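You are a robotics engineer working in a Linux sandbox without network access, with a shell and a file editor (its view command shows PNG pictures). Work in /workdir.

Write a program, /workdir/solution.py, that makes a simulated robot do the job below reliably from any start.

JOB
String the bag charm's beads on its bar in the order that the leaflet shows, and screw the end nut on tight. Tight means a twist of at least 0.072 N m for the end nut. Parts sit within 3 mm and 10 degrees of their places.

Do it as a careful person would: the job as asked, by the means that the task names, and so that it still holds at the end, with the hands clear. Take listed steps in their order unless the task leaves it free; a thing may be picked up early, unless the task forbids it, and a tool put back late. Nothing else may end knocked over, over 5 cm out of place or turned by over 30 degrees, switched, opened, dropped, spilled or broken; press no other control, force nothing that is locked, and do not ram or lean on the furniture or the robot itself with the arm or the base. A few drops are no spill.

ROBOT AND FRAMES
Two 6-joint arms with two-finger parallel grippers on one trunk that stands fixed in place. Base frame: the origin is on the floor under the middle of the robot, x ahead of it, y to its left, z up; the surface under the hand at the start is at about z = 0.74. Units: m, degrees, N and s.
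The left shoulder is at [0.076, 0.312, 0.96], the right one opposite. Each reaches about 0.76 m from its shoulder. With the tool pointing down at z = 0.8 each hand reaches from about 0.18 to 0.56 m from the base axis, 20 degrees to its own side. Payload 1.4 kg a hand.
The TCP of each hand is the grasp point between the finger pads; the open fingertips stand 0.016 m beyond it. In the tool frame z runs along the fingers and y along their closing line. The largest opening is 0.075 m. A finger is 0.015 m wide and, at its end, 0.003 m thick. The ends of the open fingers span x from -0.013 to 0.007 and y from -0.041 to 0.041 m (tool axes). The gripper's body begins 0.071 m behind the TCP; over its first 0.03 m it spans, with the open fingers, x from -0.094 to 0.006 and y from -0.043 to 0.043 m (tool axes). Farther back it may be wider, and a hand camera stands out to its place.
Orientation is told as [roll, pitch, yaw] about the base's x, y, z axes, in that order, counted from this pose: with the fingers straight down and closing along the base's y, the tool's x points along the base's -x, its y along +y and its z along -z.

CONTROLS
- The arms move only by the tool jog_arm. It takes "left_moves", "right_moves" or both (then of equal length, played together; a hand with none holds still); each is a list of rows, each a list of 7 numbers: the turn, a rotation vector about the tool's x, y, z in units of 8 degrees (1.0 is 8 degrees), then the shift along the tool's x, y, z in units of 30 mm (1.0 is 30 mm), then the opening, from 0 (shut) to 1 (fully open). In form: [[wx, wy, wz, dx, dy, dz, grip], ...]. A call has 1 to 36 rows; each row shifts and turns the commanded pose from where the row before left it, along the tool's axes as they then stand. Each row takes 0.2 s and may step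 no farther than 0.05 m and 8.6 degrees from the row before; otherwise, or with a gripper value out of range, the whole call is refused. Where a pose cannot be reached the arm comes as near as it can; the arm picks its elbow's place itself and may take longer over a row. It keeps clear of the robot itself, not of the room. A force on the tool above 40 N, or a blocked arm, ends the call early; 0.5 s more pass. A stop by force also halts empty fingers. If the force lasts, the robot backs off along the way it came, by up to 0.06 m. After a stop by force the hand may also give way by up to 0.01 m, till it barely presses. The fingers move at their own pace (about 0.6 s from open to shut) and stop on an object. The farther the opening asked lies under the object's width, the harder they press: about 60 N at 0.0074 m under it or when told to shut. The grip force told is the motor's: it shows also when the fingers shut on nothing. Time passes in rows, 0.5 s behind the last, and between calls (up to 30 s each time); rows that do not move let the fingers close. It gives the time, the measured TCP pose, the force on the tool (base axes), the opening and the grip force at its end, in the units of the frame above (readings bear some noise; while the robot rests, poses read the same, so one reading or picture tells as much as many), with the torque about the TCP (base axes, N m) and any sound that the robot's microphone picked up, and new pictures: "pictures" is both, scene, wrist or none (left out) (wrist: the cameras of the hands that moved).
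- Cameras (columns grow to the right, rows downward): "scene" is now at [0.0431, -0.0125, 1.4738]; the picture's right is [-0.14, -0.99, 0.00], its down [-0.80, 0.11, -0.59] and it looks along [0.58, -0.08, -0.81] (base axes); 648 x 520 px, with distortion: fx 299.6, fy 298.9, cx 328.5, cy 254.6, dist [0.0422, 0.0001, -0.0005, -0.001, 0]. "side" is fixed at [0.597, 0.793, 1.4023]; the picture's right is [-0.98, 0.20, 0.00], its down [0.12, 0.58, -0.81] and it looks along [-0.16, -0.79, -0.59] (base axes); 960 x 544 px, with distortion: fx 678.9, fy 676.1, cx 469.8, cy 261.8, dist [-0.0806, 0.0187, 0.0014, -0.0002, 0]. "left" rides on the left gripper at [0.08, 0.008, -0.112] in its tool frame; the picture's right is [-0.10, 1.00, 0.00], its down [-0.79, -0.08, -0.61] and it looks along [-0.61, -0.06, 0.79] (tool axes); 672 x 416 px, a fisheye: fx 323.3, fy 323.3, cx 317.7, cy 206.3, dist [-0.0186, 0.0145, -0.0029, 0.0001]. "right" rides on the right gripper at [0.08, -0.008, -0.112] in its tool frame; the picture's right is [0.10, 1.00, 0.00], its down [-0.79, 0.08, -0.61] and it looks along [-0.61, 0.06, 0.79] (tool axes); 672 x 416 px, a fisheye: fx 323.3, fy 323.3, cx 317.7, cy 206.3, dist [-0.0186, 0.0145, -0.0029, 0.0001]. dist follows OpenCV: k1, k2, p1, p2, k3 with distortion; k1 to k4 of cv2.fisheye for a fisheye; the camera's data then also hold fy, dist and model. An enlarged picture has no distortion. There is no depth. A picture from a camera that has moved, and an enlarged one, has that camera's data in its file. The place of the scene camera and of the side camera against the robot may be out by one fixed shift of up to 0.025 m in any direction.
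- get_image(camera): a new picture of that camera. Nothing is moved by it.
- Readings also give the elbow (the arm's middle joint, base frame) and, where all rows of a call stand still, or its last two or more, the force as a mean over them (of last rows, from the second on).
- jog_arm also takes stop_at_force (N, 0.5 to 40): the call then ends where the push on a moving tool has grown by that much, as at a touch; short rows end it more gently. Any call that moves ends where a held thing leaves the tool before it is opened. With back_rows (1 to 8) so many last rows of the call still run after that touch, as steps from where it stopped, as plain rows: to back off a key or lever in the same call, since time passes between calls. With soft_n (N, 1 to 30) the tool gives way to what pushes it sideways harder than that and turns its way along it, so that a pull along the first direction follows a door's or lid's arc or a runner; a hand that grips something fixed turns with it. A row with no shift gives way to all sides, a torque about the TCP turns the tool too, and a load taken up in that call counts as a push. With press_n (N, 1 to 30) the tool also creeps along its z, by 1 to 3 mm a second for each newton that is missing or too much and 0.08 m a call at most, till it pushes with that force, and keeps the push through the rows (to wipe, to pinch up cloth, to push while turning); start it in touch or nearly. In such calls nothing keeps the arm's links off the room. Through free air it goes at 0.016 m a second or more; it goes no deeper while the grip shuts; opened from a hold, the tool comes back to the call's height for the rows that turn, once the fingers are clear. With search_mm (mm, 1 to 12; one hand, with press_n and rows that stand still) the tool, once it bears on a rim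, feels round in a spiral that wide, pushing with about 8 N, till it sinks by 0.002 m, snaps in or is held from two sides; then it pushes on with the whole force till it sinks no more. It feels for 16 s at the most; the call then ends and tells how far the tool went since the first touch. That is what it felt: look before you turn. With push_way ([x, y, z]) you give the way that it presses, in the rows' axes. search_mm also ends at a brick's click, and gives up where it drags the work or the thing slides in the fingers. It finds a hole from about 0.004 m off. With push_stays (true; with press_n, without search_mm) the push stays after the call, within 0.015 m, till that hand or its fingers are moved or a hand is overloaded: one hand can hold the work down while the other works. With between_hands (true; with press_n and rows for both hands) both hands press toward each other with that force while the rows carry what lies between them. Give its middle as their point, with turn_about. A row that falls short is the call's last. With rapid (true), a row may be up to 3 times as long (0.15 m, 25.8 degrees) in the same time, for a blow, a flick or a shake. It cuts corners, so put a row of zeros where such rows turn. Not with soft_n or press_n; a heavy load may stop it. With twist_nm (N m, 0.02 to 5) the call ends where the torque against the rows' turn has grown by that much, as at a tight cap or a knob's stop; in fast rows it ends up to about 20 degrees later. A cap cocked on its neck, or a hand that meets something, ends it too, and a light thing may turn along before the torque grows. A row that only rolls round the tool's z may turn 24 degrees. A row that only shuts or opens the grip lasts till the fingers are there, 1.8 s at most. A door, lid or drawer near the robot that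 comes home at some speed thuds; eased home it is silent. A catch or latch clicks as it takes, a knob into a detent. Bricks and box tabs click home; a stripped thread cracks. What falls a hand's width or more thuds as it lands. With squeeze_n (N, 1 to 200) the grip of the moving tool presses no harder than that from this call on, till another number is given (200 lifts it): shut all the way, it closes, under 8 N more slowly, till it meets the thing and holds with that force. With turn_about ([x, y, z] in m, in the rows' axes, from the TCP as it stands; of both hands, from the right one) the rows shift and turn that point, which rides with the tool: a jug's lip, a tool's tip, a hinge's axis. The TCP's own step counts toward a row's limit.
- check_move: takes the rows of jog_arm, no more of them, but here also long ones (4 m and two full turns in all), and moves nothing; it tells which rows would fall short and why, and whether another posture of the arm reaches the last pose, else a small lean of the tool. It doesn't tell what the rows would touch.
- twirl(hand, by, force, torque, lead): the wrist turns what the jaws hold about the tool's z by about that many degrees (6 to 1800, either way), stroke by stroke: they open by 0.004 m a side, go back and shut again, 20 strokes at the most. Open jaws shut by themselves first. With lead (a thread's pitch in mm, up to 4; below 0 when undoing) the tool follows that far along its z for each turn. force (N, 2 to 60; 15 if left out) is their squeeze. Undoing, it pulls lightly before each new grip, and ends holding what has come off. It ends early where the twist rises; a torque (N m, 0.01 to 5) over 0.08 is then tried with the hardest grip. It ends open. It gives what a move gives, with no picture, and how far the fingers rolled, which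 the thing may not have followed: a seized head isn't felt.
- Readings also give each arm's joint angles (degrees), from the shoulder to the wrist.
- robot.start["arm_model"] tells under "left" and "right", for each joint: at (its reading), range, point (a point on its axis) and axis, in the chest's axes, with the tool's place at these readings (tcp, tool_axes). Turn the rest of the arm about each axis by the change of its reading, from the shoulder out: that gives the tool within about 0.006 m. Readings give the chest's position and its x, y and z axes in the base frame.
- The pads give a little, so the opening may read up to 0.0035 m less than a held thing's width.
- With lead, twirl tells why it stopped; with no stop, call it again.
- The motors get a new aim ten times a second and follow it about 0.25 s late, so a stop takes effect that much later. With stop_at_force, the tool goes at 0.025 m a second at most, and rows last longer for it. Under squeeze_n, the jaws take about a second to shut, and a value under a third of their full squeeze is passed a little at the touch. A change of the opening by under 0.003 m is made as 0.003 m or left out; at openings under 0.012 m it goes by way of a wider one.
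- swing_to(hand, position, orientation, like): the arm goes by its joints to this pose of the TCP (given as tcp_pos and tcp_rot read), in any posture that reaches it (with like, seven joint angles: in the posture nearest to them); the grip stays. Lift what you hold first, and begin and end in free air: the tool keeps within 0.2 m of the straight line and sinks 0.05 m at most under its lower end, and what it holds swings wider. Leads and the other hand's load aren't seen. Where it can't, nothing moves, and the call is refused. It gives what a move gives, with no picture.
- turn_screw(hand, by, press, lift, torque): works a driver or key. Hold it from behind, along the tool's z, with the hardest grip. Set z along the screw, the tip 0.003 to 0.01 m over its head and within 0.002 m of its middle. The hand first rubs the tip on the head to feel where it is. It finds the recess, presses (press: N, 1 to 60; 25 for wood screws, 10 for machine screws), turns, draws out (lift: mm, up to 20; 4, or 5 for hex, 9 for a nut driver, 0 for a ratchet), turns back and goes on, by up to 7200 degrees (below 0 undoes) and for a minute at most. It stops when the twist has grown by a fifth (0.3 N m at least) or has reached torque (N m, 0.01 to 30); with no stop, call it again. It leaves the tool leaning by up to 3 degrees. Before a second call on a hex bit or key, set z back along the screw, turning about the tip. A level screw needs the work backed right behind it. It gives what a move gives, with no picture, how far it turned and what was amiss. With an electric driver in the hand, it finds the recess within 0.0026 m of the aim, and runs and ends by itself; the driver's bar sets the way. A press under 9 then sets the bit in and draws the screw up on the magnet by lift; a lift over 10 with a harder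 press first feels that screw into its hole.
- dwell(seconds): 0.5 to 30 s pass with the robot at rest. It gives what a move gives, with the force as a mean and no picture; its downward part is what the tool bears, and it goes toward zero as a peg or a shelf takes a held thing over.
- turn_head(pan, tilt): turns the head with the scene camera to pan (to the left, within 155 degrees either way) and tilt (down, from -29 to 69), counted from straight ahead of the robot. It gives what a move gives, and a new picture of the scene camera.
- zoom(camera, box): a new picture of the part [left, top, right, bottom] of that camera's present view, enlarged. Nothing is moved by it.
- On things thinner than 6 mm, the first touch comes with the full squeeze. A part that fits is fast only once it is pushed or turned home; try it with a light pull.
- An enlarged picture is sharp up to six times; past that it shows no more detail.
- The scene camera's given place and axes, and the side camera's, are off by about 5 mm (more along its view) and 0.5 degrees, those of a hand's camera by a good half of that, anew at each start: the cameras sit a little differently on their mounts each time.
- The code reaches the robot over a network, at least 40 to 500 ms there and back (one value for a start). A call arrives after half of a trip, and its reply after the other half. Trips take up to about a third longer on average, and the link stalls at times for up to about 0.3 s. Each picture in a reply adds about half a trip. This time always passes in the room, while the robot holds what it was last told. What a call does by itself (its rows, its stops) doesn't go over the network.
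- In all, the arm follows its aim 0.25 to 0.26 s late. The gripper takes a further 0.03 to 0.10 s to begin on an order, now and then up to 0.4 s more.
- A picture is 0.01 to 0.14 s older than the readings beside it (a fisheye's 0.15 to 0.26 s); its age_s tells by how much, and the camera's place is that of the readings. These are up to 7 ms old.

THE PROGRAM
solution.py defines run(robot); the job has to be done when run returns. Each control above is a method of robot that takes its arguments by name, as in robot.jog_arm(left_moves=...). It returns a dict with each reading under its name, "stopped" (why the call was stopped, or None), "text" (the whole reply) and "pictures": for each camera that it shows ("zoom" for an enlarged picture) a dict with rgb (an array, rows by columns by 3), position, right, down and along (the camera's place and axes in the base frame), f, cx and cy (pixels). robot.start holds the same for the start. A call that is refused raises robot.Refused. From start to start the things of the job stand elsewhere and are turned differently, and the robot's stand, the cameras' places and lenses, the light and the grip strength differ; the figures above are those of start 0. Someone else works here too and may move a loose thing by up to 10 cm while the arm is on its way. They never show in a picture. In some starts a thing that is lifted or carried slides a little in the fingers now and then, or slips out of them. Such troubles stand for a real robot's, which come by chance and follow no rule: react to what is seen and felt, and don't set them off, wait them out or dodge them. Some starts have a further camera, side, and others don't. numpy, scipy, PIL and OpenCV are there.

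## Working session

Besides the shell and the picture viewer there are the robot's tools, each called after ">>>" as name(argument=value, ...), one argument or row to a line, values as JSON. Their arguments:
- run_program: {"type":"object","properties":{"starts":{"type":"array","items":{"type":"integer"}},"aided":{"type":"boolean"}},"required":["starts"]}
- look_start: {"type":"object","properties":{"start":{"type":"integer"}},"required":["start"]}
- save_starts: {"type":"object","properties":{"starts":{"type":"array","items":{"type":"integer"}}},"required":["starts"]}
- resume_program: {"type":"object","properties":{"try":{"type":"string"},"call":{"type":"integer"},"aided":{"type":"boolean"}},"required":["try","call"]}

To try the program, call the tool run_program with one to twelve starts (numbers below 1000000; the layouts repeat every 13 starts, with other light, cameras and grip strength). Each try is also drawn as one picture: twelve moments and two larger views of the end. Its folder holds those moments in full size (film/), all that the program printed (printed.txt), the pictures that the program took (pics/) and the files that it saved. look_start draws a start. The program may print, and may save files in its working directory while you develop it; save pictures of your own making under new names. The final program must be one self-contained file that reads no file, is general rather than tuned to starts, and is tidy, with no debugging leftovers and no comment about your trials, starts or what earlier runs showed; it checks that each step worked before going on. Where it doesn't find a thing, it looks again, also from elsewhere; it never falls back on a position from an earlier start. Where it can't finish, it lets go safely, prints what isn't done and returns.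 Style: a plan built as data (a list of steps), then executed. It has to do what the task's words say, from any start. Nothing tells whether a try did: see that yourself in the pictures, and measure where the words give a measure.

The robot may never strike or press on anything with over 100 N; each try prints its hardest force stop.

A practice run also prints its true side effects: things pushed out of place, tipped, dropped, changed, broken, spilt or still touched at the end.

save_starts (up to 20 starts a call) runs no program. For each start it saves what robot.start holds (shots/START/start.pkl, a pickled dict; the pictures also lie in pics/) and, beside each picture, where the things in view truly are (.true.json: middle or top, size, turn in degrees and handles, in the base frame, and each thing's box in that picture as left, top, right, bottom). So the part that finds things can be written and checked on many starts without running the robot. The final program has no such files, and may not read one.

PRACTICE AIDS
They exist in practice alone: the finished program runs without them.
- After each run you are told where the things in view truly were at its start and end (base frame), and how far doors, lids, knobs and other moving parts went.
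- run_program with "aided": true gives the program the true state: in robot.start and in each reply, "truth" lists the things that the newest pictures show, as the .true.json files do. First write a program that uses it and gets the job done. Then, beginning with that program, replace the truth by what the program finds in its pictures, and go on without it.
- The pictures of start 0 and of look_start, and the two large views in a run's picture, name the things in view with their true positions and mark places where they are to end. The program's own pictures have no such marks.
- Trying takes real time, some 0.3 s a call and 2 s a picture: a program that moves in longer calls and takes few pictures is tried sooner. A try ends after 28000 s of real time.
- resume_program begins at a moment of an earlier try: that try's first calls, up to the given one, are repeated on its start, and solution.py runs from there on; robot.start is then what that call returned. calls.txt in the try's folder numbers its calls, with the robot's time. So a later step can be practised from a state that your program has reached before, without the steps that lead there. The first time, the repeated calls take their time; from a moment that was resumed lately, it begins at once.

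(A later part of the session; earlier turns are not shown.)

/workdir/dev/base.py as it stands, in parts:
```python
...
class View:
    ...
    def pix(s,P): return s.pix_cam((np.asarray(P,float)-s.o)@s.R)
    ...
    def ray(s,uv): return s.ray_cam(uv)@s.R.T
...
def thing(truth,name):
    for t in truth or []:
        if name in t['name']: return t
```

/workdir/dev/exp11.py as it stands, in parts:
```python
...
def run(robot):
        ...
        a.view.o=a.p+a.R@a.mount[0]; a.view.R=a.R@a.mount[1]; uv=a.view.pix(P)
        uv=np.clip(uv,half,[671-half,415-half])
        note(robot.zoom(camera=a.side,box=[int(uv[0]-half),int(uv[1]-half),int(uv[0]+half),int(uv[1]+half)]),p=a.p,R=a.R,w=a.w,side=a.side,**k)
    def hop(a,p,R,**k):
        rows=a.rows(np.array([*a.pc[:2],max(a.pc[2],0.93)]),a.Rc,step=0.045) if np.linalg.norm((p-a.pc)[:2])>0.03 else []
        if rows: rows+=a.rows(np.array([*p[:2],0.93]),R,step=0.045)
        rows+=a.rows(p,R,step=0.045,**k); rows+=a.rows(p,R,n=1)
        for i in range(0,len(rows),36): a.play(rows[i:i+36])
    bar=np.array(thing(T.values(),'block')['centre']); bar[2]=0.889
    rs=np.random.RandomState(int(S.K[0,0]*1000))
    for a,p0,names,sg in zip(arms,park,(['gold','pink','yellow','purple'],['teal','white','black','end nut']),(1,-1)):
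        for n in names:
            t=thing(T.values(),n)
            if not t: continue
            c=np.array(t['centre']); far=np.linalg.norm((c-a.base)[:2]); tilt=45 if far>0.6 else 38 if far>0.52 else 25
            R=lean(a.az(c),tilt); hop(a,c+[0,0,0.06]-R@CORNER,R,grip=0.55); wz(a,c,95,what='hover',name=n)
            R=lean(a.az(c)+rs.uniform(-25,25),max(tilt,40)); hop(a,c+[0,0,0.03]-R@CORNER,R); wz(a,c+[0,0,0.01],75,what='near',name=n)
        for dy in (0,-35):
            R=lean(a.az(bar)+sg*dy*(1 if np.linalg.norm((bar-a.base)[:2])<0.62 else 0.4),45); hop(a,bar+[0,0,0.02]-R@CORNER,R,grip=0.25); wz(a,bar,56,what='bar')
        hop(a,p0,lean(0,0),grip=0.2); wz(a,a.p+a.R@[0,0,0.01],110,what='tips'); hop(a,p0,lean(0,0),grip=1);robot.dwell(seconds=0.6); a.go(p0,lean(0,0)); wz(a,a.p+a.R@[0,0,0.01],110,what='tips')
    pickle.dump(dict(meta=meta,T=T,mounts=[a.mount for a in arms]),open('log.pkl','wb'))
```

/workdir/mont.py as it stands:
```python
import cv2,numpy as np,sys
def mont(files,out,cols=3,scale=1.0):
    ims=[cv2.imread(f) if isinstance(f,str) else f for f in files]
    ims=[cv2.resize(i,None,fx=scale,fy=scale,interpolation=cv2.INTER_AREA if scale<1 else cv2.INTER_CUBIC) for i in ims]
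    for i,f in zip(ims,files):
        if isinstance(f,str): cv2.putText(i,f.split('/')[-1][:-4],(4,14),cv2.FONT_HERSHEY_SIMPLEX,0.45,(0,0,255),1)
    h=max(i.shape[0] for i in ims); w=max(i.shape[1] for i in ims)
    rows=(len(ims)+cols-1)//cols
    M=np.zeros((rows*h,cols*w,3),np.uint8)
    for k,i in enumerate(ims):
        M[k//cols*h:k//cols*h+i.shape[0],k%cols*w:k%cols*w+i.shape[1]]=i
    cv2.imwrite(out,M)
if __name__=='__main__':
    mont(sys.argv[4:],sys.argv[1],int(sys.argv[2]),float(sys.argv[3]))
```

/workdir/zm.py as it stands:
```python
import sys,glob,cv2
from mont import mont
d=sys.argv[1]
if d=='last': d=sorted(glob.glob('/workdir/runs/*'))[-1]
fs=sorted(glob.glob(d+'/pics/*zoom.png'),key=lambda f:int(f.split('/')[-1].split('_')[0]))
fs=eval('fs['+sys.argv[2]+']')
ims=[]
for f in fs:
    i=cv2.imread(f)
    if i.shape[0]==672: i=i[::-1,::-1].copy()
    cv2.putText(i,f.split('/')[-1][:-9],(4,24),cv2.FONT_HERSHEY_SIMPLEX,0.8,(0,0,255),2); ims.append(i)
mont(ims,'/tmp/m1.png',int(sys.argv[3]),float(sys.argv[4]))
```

View /tmp/m1.png

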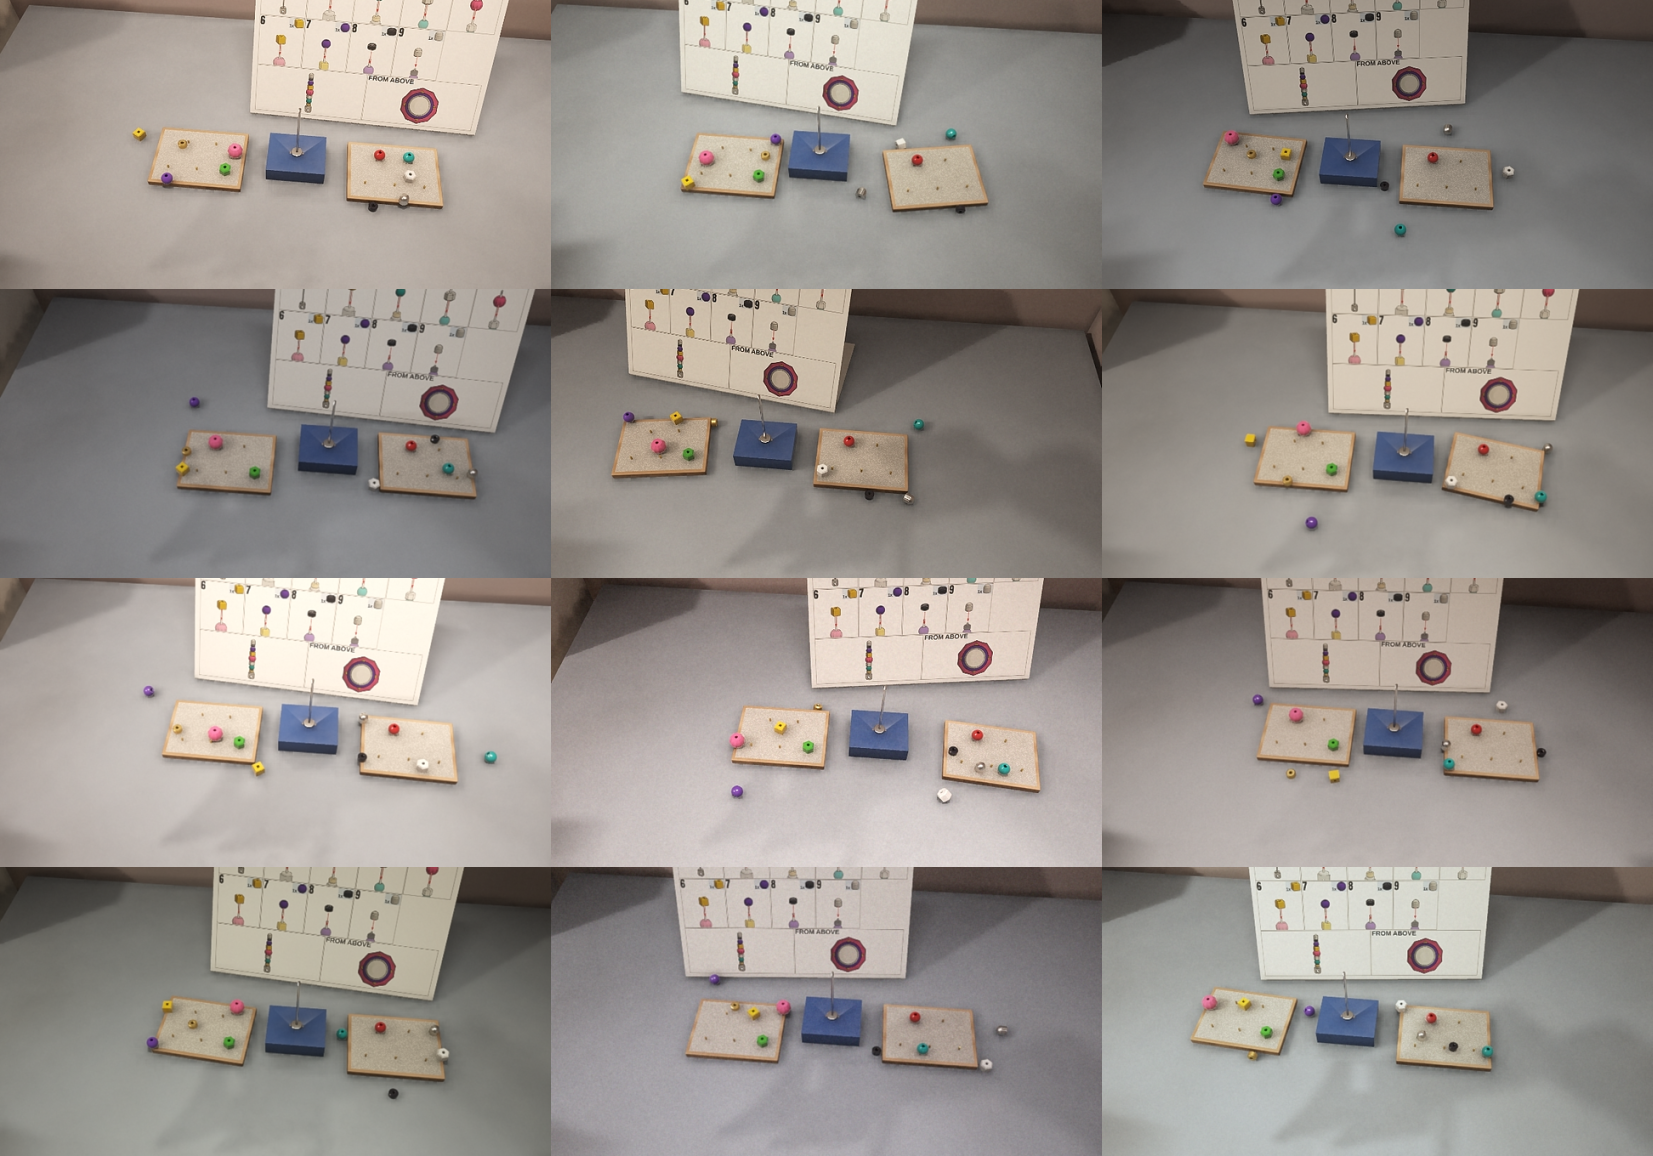

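```bash
cd /workdir && python - <<'E'
s=open('dev/exp11.py').read()
s=s.replace("bar=np.array(thing(T.values(),'block')['centre']); bar[2]=0.889",
"""g=np.array(thing(T.values(),'pink')['centre'][:2]); K=[(551,113,5),(525,250,55),(583,327,105),(544,153,-45),(525,341,155),(592,187,5),(523,165,5),(514,199,-45),(570,182,5),(588,113,5),(570,144,55),(563,357,105),(559,169,-45)]
    bar=np.array([0.55,min(K,key=lambda k:np.linalg.norm(np.array(k[:2])-g*1e3))[2]/1e3,0.889])""")
s=s.replace("mounts=[a.mount for a in arms]","mounts=[a.mount for a in arms],bar=bar")
open('dev/exp11.py','w').write(s)
E
cat dev/kin.py dev/base.py dev/aided.py dev/exp11.py > solution.py
```

```text
(no output)
```

>>> run_program(
  starts=[25],
  aided=true,
)

```text
start 25: the program ran to its end; ended at 90 s after 65 calls; force stops 0; side effects: none; picture: runs/016_start25/film.png
truly, at the start (base frame, m): gold spacer bead middle [0.54, 0.121, 0.757], turned 176.0 degrees; teal round bead middle [0.419, -0.111, 0.749], turned -88.0 degrees; white hexagon bead middle [0.463, -0.315, 0.747], turned -118.0 degrees; pink melon bead middle [0.559, 0.169, 0.762], turned -157.0 degrees; yellow cube bead middle [0.614, 0.057, 0.748], turned 102.0 degrees; purple round bead middle [0.445, 0.187, 0.748], turned 138.0 degrees; black spacer bead middle [0.548, -0.135, 0.757], turned -52.0 degrees; end nut middle [0.536, -0.179, 0.76], turned 37.0 degrees
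truly, at the end (base frame, m): gold spacer bead middle [0.54, 0.121, 0.757], turned 176.0 degrees; teal round bead middle [0.419, -0.111, 0.749], turned -88.0 degrees; white hexagon bead middle [0.463, -0.315, 0.747], turned -118.0 degrees; pink melon bead middle [0.559, 0.169, 0.762], turned -157.0 degrees; yellow cube bead middle [0.614, 0.057, 0.748], turned 102.0 degrees; purple round bead middle [0.445, 0.187, 0.748], turned 138.0 degrees; black spacer bead middle [0.548, -0.135, 0.757], turned -52.0 degrees; end nut middle [0.536, -0.179, 0.76], turned 37.0 degrees; bead board middle [0.541, -0.207, 0.749], turned -94.0 degrees
```

```bash
cd /workdir; python zm.py last 9: 7 0.36
```

```text
(no output)
```

View /tmp/m1.png

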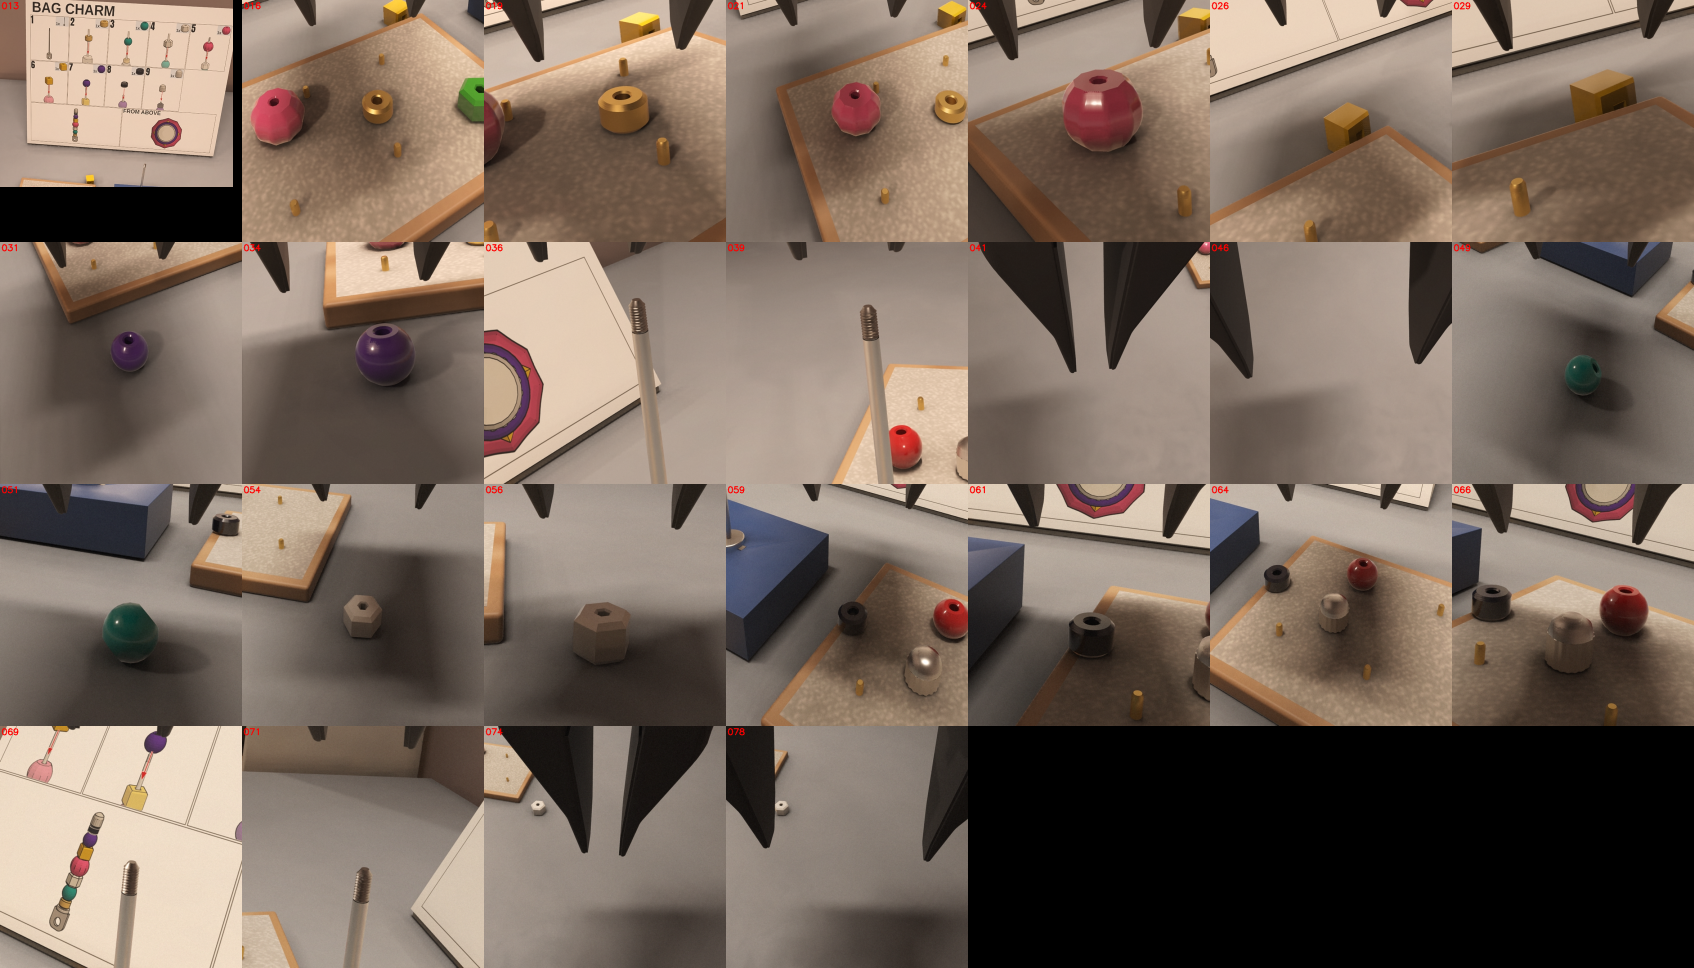

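>>> run_program(
  starts=[39,40,41,42,43,44,45,46,47,48,49,50],
  aided=true,
)

```text
start 39: the program ran to its end; ended at 71 s after 65 calls; force stops 0; side effects: none; picture: runs/017_start39/film.png
truly, at the start (base frame, m): gold spacer bead middle [0.56, 0.209, 0.757], turned -131.0 degrees; teal round bead middle [0.568, -0.19, 0.76], turned 21.0 degrees; white hexagon bead middle [0.528, -0.19, 0.759], turned -69.0 degrees; pink melon bead middle [0.551, 0.113, 0.762], turned 86.0 degrees; yellow cube bead middle [0.581, 0.294, 0.748], turned 105.0 degrees; purple round bead middle [0.484, 0.22, 0.76], turned 172.0 degrees; black spacer bead middle [0.471, -0.129, 0.745], turned -89.0 degrees; end nut middle [0.482, -0.178, 0.76], turned -144.0 degrees
truly, at the end (base frame, m): gold spacer bead middle [0.56, 0.209, 0.757], turned -131.0 degrees; teal round bead middle [0.568, -0.19, 0.76], turned 21.0 degrees; white hexagon bead middle [0.528, -0.19, 0.759], turned -69.0 degrees; pink melon bead middle [0.551, 0.113, 0.762], turned 86.0 degrees; yellow cube bead middle [0.581, 0.294, 0.748], turned 105.0 degrees; purple round bead middle [0.484, 0.22, 0.76], turned 172.0 degrees; black spacer bead middle [0.471, -0.129, 0.745], turned -89.0 degrees; end nut middle [0.482, -0.178, 0.76], turned -144.0 degrees

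start 40: the program ran to its end; ended at 65 s after 65 calls; force stops 0; side effects: none; picture: runs/017_start40/film.png
truly, at the start (base frame, m): gold spacer bead middle [0.542, 0.15, 0.757], turned 75.0 degrees; teal round bead middle [0.624, -0.177, 0.749], turned -33.0 degrees; white hexagon bead middle [0.592, -0.086, 0.749], turned 101.0 degrees; pink melon bead middle [0.525, 0.25, 0.762], turned 155.0 degrees; yellow cube bead middle [0.474, 0.27, 0.76], turned 86.0 degrees; purple round bead middle [0.577, 0.136, 0.76], turned -70.0 degrees; black spacer bead middle [0.469, -0.185, 0.747], turned 91.0 degrees; end nut middle [0.487, -0.021, 0.748], turned -117.0 degrees; green hexagon bead middle [0.498, 0.154, 0.759], turned -90.0 degrees; bead board middle [0.529, -0.143, 0.749], turned -80.0 degrees; red round bead middle [0.553, -0.114, 0.76], turned -80.0 degrees; bead board middle [0.526, 0.204, 0.749], turned -90.0 degrees; charm bar middle [0.55, 0.055, 0.819], turned -90.0 degrees; beading block middle [0.55, 0.055, 0.756], turned -90.0 degrees
truly, at the end (base frame, m): gold spacer bead middle [0.542, 0.15, 0.757], turned 75.0 degrees; teal round bead middle [0.624, -0.177, 0.749], turned -33.0 degrees; white hexagon bead middle [0.592, -0.086, 0.749], turned 101.0 degrees; pink melon bead middle [0.525, 0.25, 0.762], turned 155.0 degrees; yellow cube bead middle [0.474, 0.27, 0.76], turned 86.0 degrees; purple round bead middle [0.577, 0.136, 0.76], turned -70.0 degrees; black spacer bead middle [0.469, -0.185, 0.747], turned 91.0 degrees; end nut middle [0.487, -0.021, 0.748], turned -117.0 degrees; bead board middle [0.526, 0.204, 0.749], turned -90.0 degrees; green hexagon bead middle [0.498, 0.154, 0.759], turned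 -90.0 degrees

start 41: the program ran to its end; ended at 78 s after 65 calls; force stops 0; side effects: none; picture: runs/017_start41/film.png
truly, at the start (base frame, m): gold spacer bead middle [0.553, 0.285, 0.757], turned 126.0 degrees; teal round bead middle [0.427, 0.01, 0.748], turned 35.0 degrees; white hexagon bead middle [0.555, -0.175, 0.747], turned -42.0 degrees; pink melon bead middle [0.583, 0.327, 0.762], turned 2.0 degrees; yellow cube bead middle [0.555, 0.222, 0.76], turned 40.0 degrees; purple round bead middle [0.468, 0.225, 0.748], turned -147.0 degrees; black spacer bead middle [0.511, 0.042, 0.745], turned 87.0 degrees; end nut middle [0.643, -0.067, 0.748], turned -97.0 degrees; green hexagon bead middle [0.512, 0.227, 0.759], turned -93.0 degrees; charm bar middle [0.55, 0.105, 0.819], turned -90.0 degrees; bead board middle [0.542, 0.275, 0.749], turned -93.0 degrees; beading block middle [0.55, 0.105, 0.756], turned -90.0 degrees; red round bead middle [0.568, -0.04, 0.76], turned -90.0 degrees; bead board middle [0.54, -0.065, 0.749], turned -90.0 degrees
truly, at the end (base frame, m): gold spacer bead middle [0.553, 0.285, 0.757], turned 126.0 degrees; teal round bead middle [0.427, 0.01, 0.748], turned 35.0 degrees; white hexagon bead middle [0.555, -0.175, 0.747], turned -42.0 degrees; pink melon bead middle [0.583, 0.327, 0.762], turned 2.0 degrees; yellow cube bead middle [0.555, 0.222, 0.76], turned 40.0 degrees; purple round bead middle [0.468, 0.225, 0.748], turned -147.0 degrees; black spacer bead middle [0.511, 0.042, 0.745], turned 87.0 degrees; end nut middle [0.643, -0.067, 0.748], turned -97.0 degrees; green hexagon bead middle [0.512, 0.227, 0.759], turned -93.0 degrees; bead board middle [0.542, 0.275, 0.749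], turned -93.0 degrees

start 42: the program ran to its end; ended at 91 s after 65 calls; force stops 0; side effects: none; picture: runs/017_start42/film.png
truly, at the start (base frame, m): gold spacer bead middle [0.524, 0.202, 0.757], turned 150.0 degrees; teal round bead middle [0.526, -0.25, 0.76], turned -66.0 degrees; white hexagon bead middle [0.49, -0.125, 0.747], turned -81.0 degrees; pink melon bead middle [0.544, 0.153, 0.762], turned -90.0 degrees; yellow cube bead middle [0.485, 0.2, 0.76], turned 99.0 degrees; purple round bead middle [0.643, 0.211, 0.748], turned -105.0 degrees; black spacer bead middle [0.589, -0.234, 0.757], turned -15.0 degrees; end nut middle [0.52, -0.29, 0.76], turned 160.0 degrees; bead board middle [0.54, -0.215, 0.749], turned -90.0 degrees
truly, at the end (base frame, m): gold spacer bead middle [0.524, 0.202, 0.757], turned 150.0 degrees; teal round bead middle [0.526, -0.25, 0.76], turned -66.0 degrees; white hexagon bead middle [0.49, -0.125, 0.747], turned -81.0 degrees; pink melon bead middle [0.544, 0.153, 0.762], turned -90.0 degrees; yellow cube bead middle [0.485, 0.2, 0.76], turned 99.0 degrees; purple round bead middle [0.643, 0.211, 0.748], turned -105.0 degrees; black spacer bead middle [0.589, -0.234, 0.757], turned -15.0 degrees; end nut middle [0.52, -0.29, 0.76], turned 160.0 degrees; bead board middle [0.54, -0.215, 0.749], turned -90.0 degrees

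start 43: the program ran to its end; ended at 62 s after 65 calls; force stops 0; side effects: none; picture: runs/017_start43/film.png
truly, at the start (base frame, m): gold spacer bead middle [0.597, 0.26, 0.747], turned -171.0 degrees; teal round bead middle [0.626, -0.115, 0.749], turned 118.0 degrees; white hexagon bead middle [0.503, 0.051, 0.759], turned 29.0 degrees; pink melon bead middle [0.525, 0.341, 0.762], turned -32.0 degrees; yellow cube bead middle [0.59, 0.327, 0.76], turned -180.0 degrees; purple round bead middle [0.584, 0.414, 0.76], turned -174.0 degrees; black spacer bead middle [0.471, -0.031, 0.745], turned 2.0 degrees; end nut middle [0.468, -0.097, 0.748], turned 150.0 degrees; bead board middle [0.535, 0.338, 0.749], turned -82.0 degrees; green hexagon bead middle [0.514, 0.285, 0.759], turned -82.0 degrees
truly, at the end (base frame, m): gold spacer bead middle [0.597, 0.26, 0.747], turned -171.0 degrees; teal round bead middle [0.626, -0.115, 0.749], turned 118.0 degrees; white hexagon bead middle [0.503, 0.051, 0.759], turned 29.0 degrees; pink melon bead middle [0.525, 0.341, 0.762], turned -32.0 degrees; yellow cube bead middle [0.59, 0.327, 0.76], turned -180.0 degrees; purple round bead middle [0.584, 0.414, 0.76], turned -174.0 degrees; black spacer bead middle [0.471, -0.031, 0.745], turned 2.0 degrees; end nut middle [0.468, -0.097, 0.748], turned 150.0 degrees; charm bar middle [0.55, 0.155, 0.819], turned -90.0 degrees; beading block middle [0.55, 0.155, 0.756], turned -90.0 degrees; red round bead middle [0.568, 0.01, 0.76], turned -90.0 degrees; green hexagon bead middle [0.514, 0.285, 0.759], turned -82.0 degrees; bead board middle [0.54, -0.015, 0.749], turned -90.0 degrees; bead board middle [0.535, 0.338, 0.749], turned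 -82.0 degrees; bag charm leaflet middle [0.769, 0.235, 0.873], turned -98.0 degrees
 2.5 dp [12.4  9.3  1.8] dr [-0.59 -0.31  1.9 ] F [0.5 0.6 1. ] T [-0.02  0.01  0.  ] w 0.075 stopped in row 2 (right hand): the arm was blocked; the commanded pose is now the measured one

start 44: the program ran to its end; ended at 81 s after 65 calls; force stops 0; side effects: none; picture: runs/017_start44/film.png
truly, at the start (base frame, m): gold spacer bead middle [0.485, 0.196, 0.757], turned 14.0 degrees; teal round bead middle [0.49, -0.222, 0.76], turned -9.0 degrees; white hexagon bead middle [0.505, -0.076, 0.759], turned 61.0 degrees; pink melon bead middle [0.592, 0.187, 0.762], turned -70.0 degrees; yellow cube bead middle [0.567, 0.28, 0.748], turned -1.0 degrees; purple round bead middle [0.415, 0.145, 0.749], turned 25.0 degrees; black spacer bead middle [0.482, -0.171, 0.757], turned -174.0 degrees; end nut middle [0.597, -0.247, 0.749], turned -107.0 degrees; charm bar middle [0.55, 0.005, 0.819], turned -90.0 degrees; bead board middle [0.544, -0.151, 0.749], turned -100.0 degrees; red round bead middle [0.576, -0.132, 0.76], turned -100.0 degrees; beading block middle [0.55, 0.005, 0.756], turned -90.0 degrees; green hexagon bead middle [0.512, 0.125, 0.759], turned -90.0 degrees; bead board middle [0.54, 0.175, 0.749], turned -90.0 degrees
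truly, at the end (base frame, m): gold spacer bead middle [0.485, 0.196, 0.757], turned 14.0 degrees; teal round bead middle [0.49, -0.222, 0.76], turned -9.0 degrees; white hexagon bead middle [0.505, -0.076, 0.759], turned 61.0 degrees; pink melon bead middle [0.592, 0.187, 0.762], turned -70.0 degrees; yellow cube bead middle [0.567, 0.28, 0.748], turned -1.0 degrees; purple round bead middle [0.415, 0.145, 0.749], turned 25.0 degrees; black spacer bead middle [0.482, -0.171, 0.757], turned -174.0 degrees; end nut middle [0.597, -0.247, 0.749], turned -107.0 degrees; bead board middle [0.54, 0.175, 0.749], turned -90.0 degrees

start 45: the program ran to its end; ended at 71 s after 65 calls; force stops 0; side effects: none; picture: runs/017_start45/film.png
truly, at the start (base frame, m): gold spacer bead middle [0.53, 0.233, 0.757], turned -130.0 degrees; teal round bead middle [0.523, -0.306, 0.749], turned 95.0 degrees; white hexagon bead middle [0.489, -0.186, 0.759], turned 80.0 degrees; pink melon bead middle [0.523, 0.165, 0.762], turned 73.0 degrees; yellow cube bead middle [0.467, 0.085, 0.748], turned -102.0 degrees; purple round bead middle [0.617, 0.306, 0.749], turned 48.0 degrees; black spacer bead middle [0.499, -0.087, 0.757], turned -7.0 degrees; end nut middle [0.579, -0.09, 0.76], turned 115.0 degrees; bead board middle [0.531, -0.166, 0.749], turned -92.0 degrees; red round bead middle [0.56, -0.142, 0.76], turned -92.0 degrees; charm bar middle [0.55, 0.005, 0.819], turned -90.0 degrees; beading block middle [0.55, 0.005, 0.756], turned -90.0 degrees; green hexagon bead middle [0.51, 0.121, 0.759], turned -91.0 degrees
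truly, at the end (base frame, m): gold spacer bead middle [0.53, 0.233, 0.757], turned -130.0 degrees; teal round bead middle [0.523, -0.306, 0.749], turned 95.0 degrees; white hexagon bead middle [0.489, -0.186, 0.759], turned 80.0 degrees; pink melon bead middle [0.523, 0.165, 0.762], turned 73.0 degrees; yellow cube bead middle [0.467, 0.085, 0.748], turned -102.0 degrees; purple round bead middle [0.617, 0.306, 0.749], turned 48.0 degrees; black spacer bead middle [0.499, -0.087, 0.757], turned -7.0 degrees; end nut middle [0.579, -0.09, 0.76], turned 115.0 degrees

start 46: the program ran to its end; ended at 70 s after 65 calls; force stops 0; side effects: none; picture: runs/017_start46/film.png
truly, at the start (base frame, m): gold spacer bead middle [0.609, 0.068, 0.747], turned -166.0 degrees; teal round bead middle [0.495, -0.255, 0.76], turned 89.0 degrees; white hexagon bead middle [0.443, -0.155, 0.75], turned -117.0 degrees; pink melon bead middle [0.514, 0.199, 0.762], turned 20.0 degrees; yellow cube bead middle [0.548, 0.128, 0.76], turned -67.0 degrees; purple round bead middle [0.422, 0.184, 0.749], turned 68.0 degrees; black spacer bead middle [0.526, -0.173, 0.757], turned 176.0 degrees; end nut middle [0.496, -0.216, 0.76], turned -7.0 degrees; bead board middle [0.531, -0.239, 0.749], turned -95.0 degrees
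truly, at the end (base frame, m): gold spacer bead middle [0.609, 0.068, 0.747], turned -166.0 degrees; teal round bead middle [0.495, -0.255, 0.76], turned 89.0 degrees; white hexagon bead middle [0.443, -0.155, 0.75], turned -117.0 degrees; pink melon bead middle [0.514, 0.199, 0.762], turned 20.0 degrees; yellow cube bead middle [0.548, 0.128, 0.76], turned -67.0 degrees; purple round bead middle [0.422, 0.184, 0.749], turned 68.0 degrees; black spacer bead middle [0.526, -0.173, 0.757], turned 176.0 degrees; end nut middle [0.496, -0.216, 0.76], turned -7.0 degrees; bead board middle [0.531, -0.239, 0.749], turned -95.0 degrees; red round bead middle [0.561, -0.216, 0.76], turned -95.0 degrees

start 47: the program ran to its end; ended at 101 s after 65 calls; force stops 0; side effects: none; picture: runs/017_start47/film.png
truly, at the start (base frame, m): gold spacer bead middle [0.458, 0.173, 0.745], turned -71.0 degrees; teal round bead middle [0.492, -0.092, 0.76], turned -34.0 degrees; white hexagon bead middle [0.634, -0.19, 0.747], turned -59.0 degrees; pink melon bead middle [0.57, 0.182, 0.762], turned -90.0 degrees; yellow cube bead middle [0.458, 0.099, 0.748], turned 106.0 degrees; purple round bead middle [0.609, 0.263, 0.749], turned -77.0 degrees; black spacer bead middle [0.539, -0.255, 0.745], turned -58.0 degrees; end nut middle [0.531, -0.087, 0.76], turned -15.0 degrees; green hexagon bead middle [0.514, 0.108, 0.759], turned -90.0 degrees; bead board middle [0.542, 0.157, 0.749], turned -90.0 degrees; charm bar middle [0.55, 0.005, 0.819], turned -90.0 degrees; bead board middle [0.54, -0.165, 0.749], turned -90.0 degrees; beading block middle [0.55, 0.005, 0.756], turned -90.0 degrees; red round bead middle [0.568, -0.14, 0.76], turned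 -90.0 degrees
truly, at the end (base frame, m): gold spacer bead middle [0.411, 0.233, 0.745], turned -75.0 degrees; teal round bead middle [0.492, -0.092, 0.76], turned -34.0 degrees; white hexagon bead middle [0.634, -0.19, 0.747], turned -59.0 degrees; pink melon bead middle [0.57, 0.182, 0.762], turned -90.0 degrees; yellow cube bead middle [0.458, 0.099, 0.748], turned 106.0 degrees; purple round bead middle [0.609, 0.263, 0.749], turned -77.0 degrees; black spacer bead middle [0.539, -0.255, 0.745], turned -58.0 degrees; end nut middle [0.531, -0.087, 0.76], turned -15.0 degrees

start 48: the program ran to its end; ended at 73 s after 65 calls; force stops 0; side effects: none; picture: runs/017_start48/film.png
truly, at the start (base frame, m): gold spacer bead middle [0.547, 0.186, 0.757], turned 6.0 degrees; teal round bead middle [0.556, -0.075, 0.748], turned 15.0 degrees; white hexagon bead middle [0.522, -0.242, 0.759], turned 18.0 degrees; pink melon bead middle [0.588, 0.113, 0.762], turned 179.0 degrees; yellow cube bead middle [0.578, 0.236, 0.76], turned 48.0 degrees; purple round bead middle [0.501, 0.246, 0.76], turned -15.0 degrees; black spacer bead middle [0.449, -0.16, 0.745], turned -90.0 degrees; end nut middle [0.571, -0.233, 0.76], turned 78.0 degrees
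truly, at the end (base frame, m): gold spacer bead middle [0.547, 0.186, 0.757], turned 6.0 degrees; teal round bead middle [0.556, -0.075, 0.748], turned 15.0 degrees; white hexagon bead middle [0.522, -0.242, 0.759], turned 18.0 degrees; pink melon bead middle [0.588, 0.113, 0.762], turned 179.0 degrees; yellow cube bead middle [0.578, 0.236, 0.76], turned 48.0 degrees; purple round bead middle [0.501, 0.246, 0.76], turned -15.0 degrees; black spacer bead middle [0.449, -0.16, 0.745], turned -90.0 degrees; end nut middle [0.571, -0.233, 0.76], turned 78.0 degrees; bead board middle [0.54, -0.165, 0.749], turned -90.0 degrees

start 49: the program ran to its end; ended at 99 s after 65 calls; force stops 0; side effects: none; picture: runs/017_start49/film.png
truly, at the start (base frame, m): gold spacer bead middle [0.568, 0.232, 0.757], turned 132.0 degrees; teal round bead middle [0.503, -0.102, 0.76], turned 97.0 degrees; white hexagon bead middle [0.486, -0.209, 0.747], turned -43.0 degrees; pink melon bead middle [0.57, 0.144, 0.762], turned -39.0 degrees; yellow cube bead middle [0.553, 0.195, 0.76], turned -90.0 degrees; purple round bead middle [0.635, 0.286, 0.749], turned -121.0 degrees; black spacer bead middle [0.502, -0.025, 0.745], turned -92.0 degrees; end nut middle [0.561, -0.243, 0.748], turned 175.0 degrees
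truly, at the end (base frame, m): gold spacer bead middle [0.568, 0.232, 0.757], turned 132.0 degrees; teal round bead middle [0.503, -0.102, 0.76], turned 97.0 degrees; white hexagon bead middle [0.486, -0.209, 0.747], turned -43.0 degrees; pink melon bead middle [0.57, 0.144, 0.762], turned -39.0 degrees; yellow cube bead middle [0.553, 0.195, 0.76], turned -90.0 degrees; purple round bead middle [0.635, 0.286, 0.749], turned -121.0 degrees; black spacer bead middle [0.502, -0.025, 0.745], turned -92.0 degrees; end nut middle [0.561, -0.243, 0.748], turned 175.0 degrees; bead board middle [0.525, 0.22, 0.749], turned -90.0 degrees; green hexagon bead middle [0.497, 0.17, 0.759], turned -90.0 degrees

start 50: the program ran to its end; ended at 83 s after 65 calls; force stops 0; side effects: none; picture: runs/017_start50/film.png
truly, at the start (base frame, m): gold spacer bead middle [0.469, 0.26, 0.747], turned -96.0 degrees; teal round bead middle [0.508, -0.137, 0.76], turned -87.0 degrees; white hexagon bead middle [0.59, 0.014, 0.759], turned -170.0 degrees; pink melon bead middle [0.563, 0.358, 0.762], turned 47.0 degrees; yellow cube bead middle [0.567, 0.295, 0.76], turned 17.0 degrees; purple round bead middle [0.571, 0.179, 0.749], turned -146.0 degrees; black spacer bead middle [0.514, -0.08, 0.757], turned -79.0 degrees; end nut middle [0.53, -0.025, 0.76], turned 39.0 degrees; green hexagon bead middle [0.511, 0.242, 0.759], turned -94.0 degrees; charm bar middle [0.55, 0.105, 0.819], turned -90.0 degrees; bead board middle [0.543, 0.29, 0.749], turned -94.0 degrees; beading block middle [0.55, 0.105, 0.756], turned -90.0 degrees; red round bead middle [0.568, -0.04, 0.76], turned -90.0 degrees; bead board middle [0.54, -0.065, 0.749], turned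 -90.0 degrees
truly, at the end (base frame, m): gold spacer bead middle [0.469, 0.26, 0.747], turned -96.0 degrees; teal round bead middle [0.508, -0.137, 0.76], turned -87.0 degrees; white hexagon bead middle [0.59, 0.014, 0.759], turned -170.0 degrees; pink melon bead middle [0.563, 0.358, 0.762], turned 47.0 degrees; yellow cube bead middle [0.567, 0.295, 0.76], turned 17.0 degrees; purple round bead middle [0.571, 0.179, 0.749], turned -146.0 degrees; black spacer bead middle [0.514, -0.08, 0.757], turned -79.0 degrees; end nut middle [0.53, -0.025, 0.76], turned 39.0 degrees; green hexagon bead middle [0.511, 0.242, 0.759], turned -94.0 degrees; bead board middle [0.543, 0.29, 0.749], turned -94.0 degrees
```

```bash
cd /workdir && python - <<'E'
import glob,cv2,json
from mont import mont
fs=[]
for s in (43,41,46):
    g=sorted(glob.glob(f'runs/017_start{s}/pics/*scene.png')); fs+= g[:2]
    g=sorted(glob.glob(f'runs/017_start{s}/pics/*side.png')); fs+=g[:1] or [glob.glob(f'runs/017_start{s}/pics/000_right.png')[0]]
mont([cv2.resize(cv2.imread(f),None,fx=1 if 'side' not in f else .675,fy=1 if 'side' not in f else .675) for f in fs],'/tmp/m1.png',3,0.75)
E
```

```text
(no output)
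```

View /tmp/m1.png

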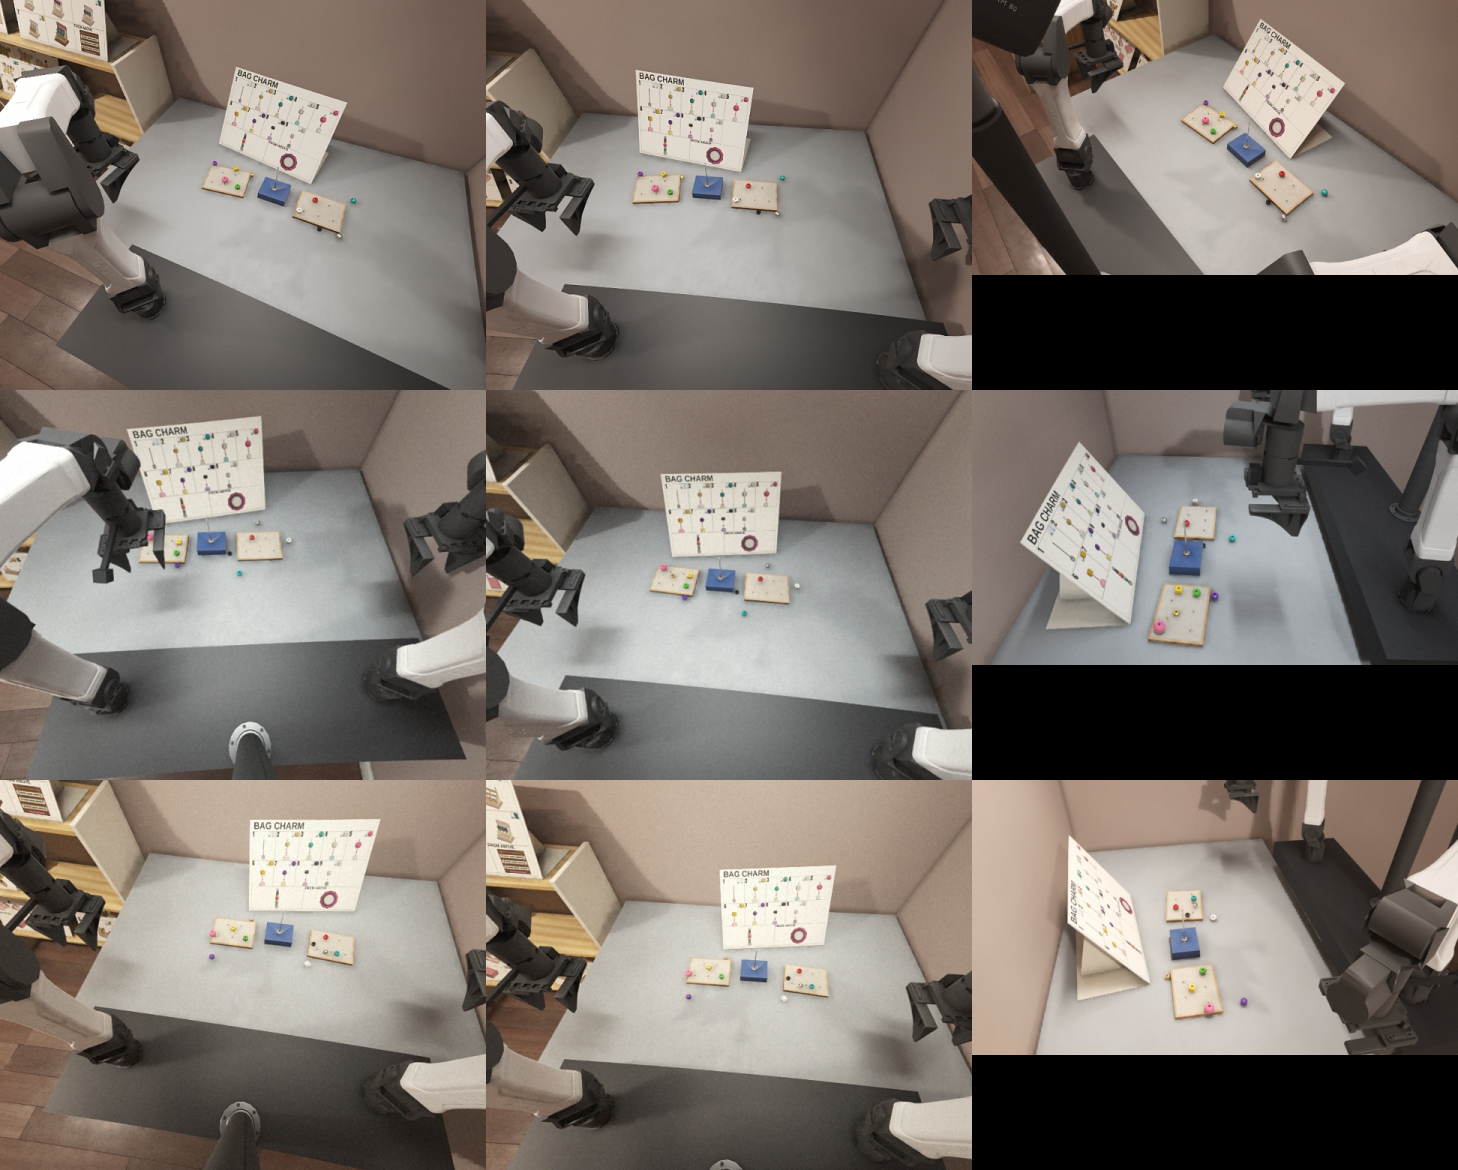

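```bash
cd /workdir && cat > dev/data.py <<'E'
import glob,json,pickle,cv2,numpy as np
def load(d,kind='zoom'):
    out=[]
    for f in sorted(glob.glob(f'{d}/pics/*_{kind}.png'),key=lambda f:int(f.split('/')[-1].split('_')[0])):
        j=json.load(open(f[:-4]+'.json')); j['file']=f; out.append(j)
    return out
def img(j):
    j=dict(j); j['rgb']=cv2.imread(j['file'])[...,::-1].copy(); return j
RUNS=sorted(glob.glob('/workdir/runs/017_*'))+['/workdir/runs/016_start25']
def dataset(runs=RUNS):
    for d in runs:
        L=pickle.load(open(d+'/log.pkl','rb')); Z=load(d)
        for m,z in zip(L['meta'],Z): m['pic']=z
        L['dir']=d; L['start']=int(d.split('start')[-1]); yield L
def truth(L,name):
    for k,t in L['T'].items():
        if name in k: return t
E
python - <<'E'
exec(open('/workdir/dev/kin.py').read()); exec(open('/workdir/dev/base.py').read()); exec(open('/workdir/dev/data.py').read())
import sys; sys.path.insert(0,'/workdir')
from mont import mont
for s,pts in((43,[(380,131),(94,112),(440,320)]),(46,[(401,135),(137,122),(446,294)])):
    S=View(load(f'/workdir/runs/017_start{s}','scene')[1])
    for p in pts:
        d=S.ray(np.array(p)/0.75); print(s,S.o+d*(0.74-S.o[2])/d[2])
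ims=[]
D=list(dataset())
for n,ks in (('gold',(3,4)),('black',(1,9)),('teal',(1,2)),('purple',(2,5)),('white',(2,7)),('yellow',(0,8)),('pink',(0,4)),('end nut',(1,4,5,9))):
    for k in ks:
        m=[m for m in D[k]['meta'] if m['what']=='near' and m['name']==n][0]
        v=View(img(m['pic'])); u=v.pix(truth(D[k],n)['centre']).astype(int)
        I=cv2.getRectSubPix(v.rgb,(300,300),(float(u[0]),float(u[1])))[::-1,::-1,::-1]
        ims.append((255*(I/255.)**0.7).astype(np.uint8))
mont(ims,'/tmp/m1.png',6,0.95)
E
```

```text
43 [ 0.92 -0.49  0.74]
43 [0.93 0.78 0.74]
43 [ 0.19 -0.48  0.74]
46 [ 0.93 -0.62  0.74]
46 [0.91 0.61 0.74]
46 [ 0.24 -0.55  0.74]
```

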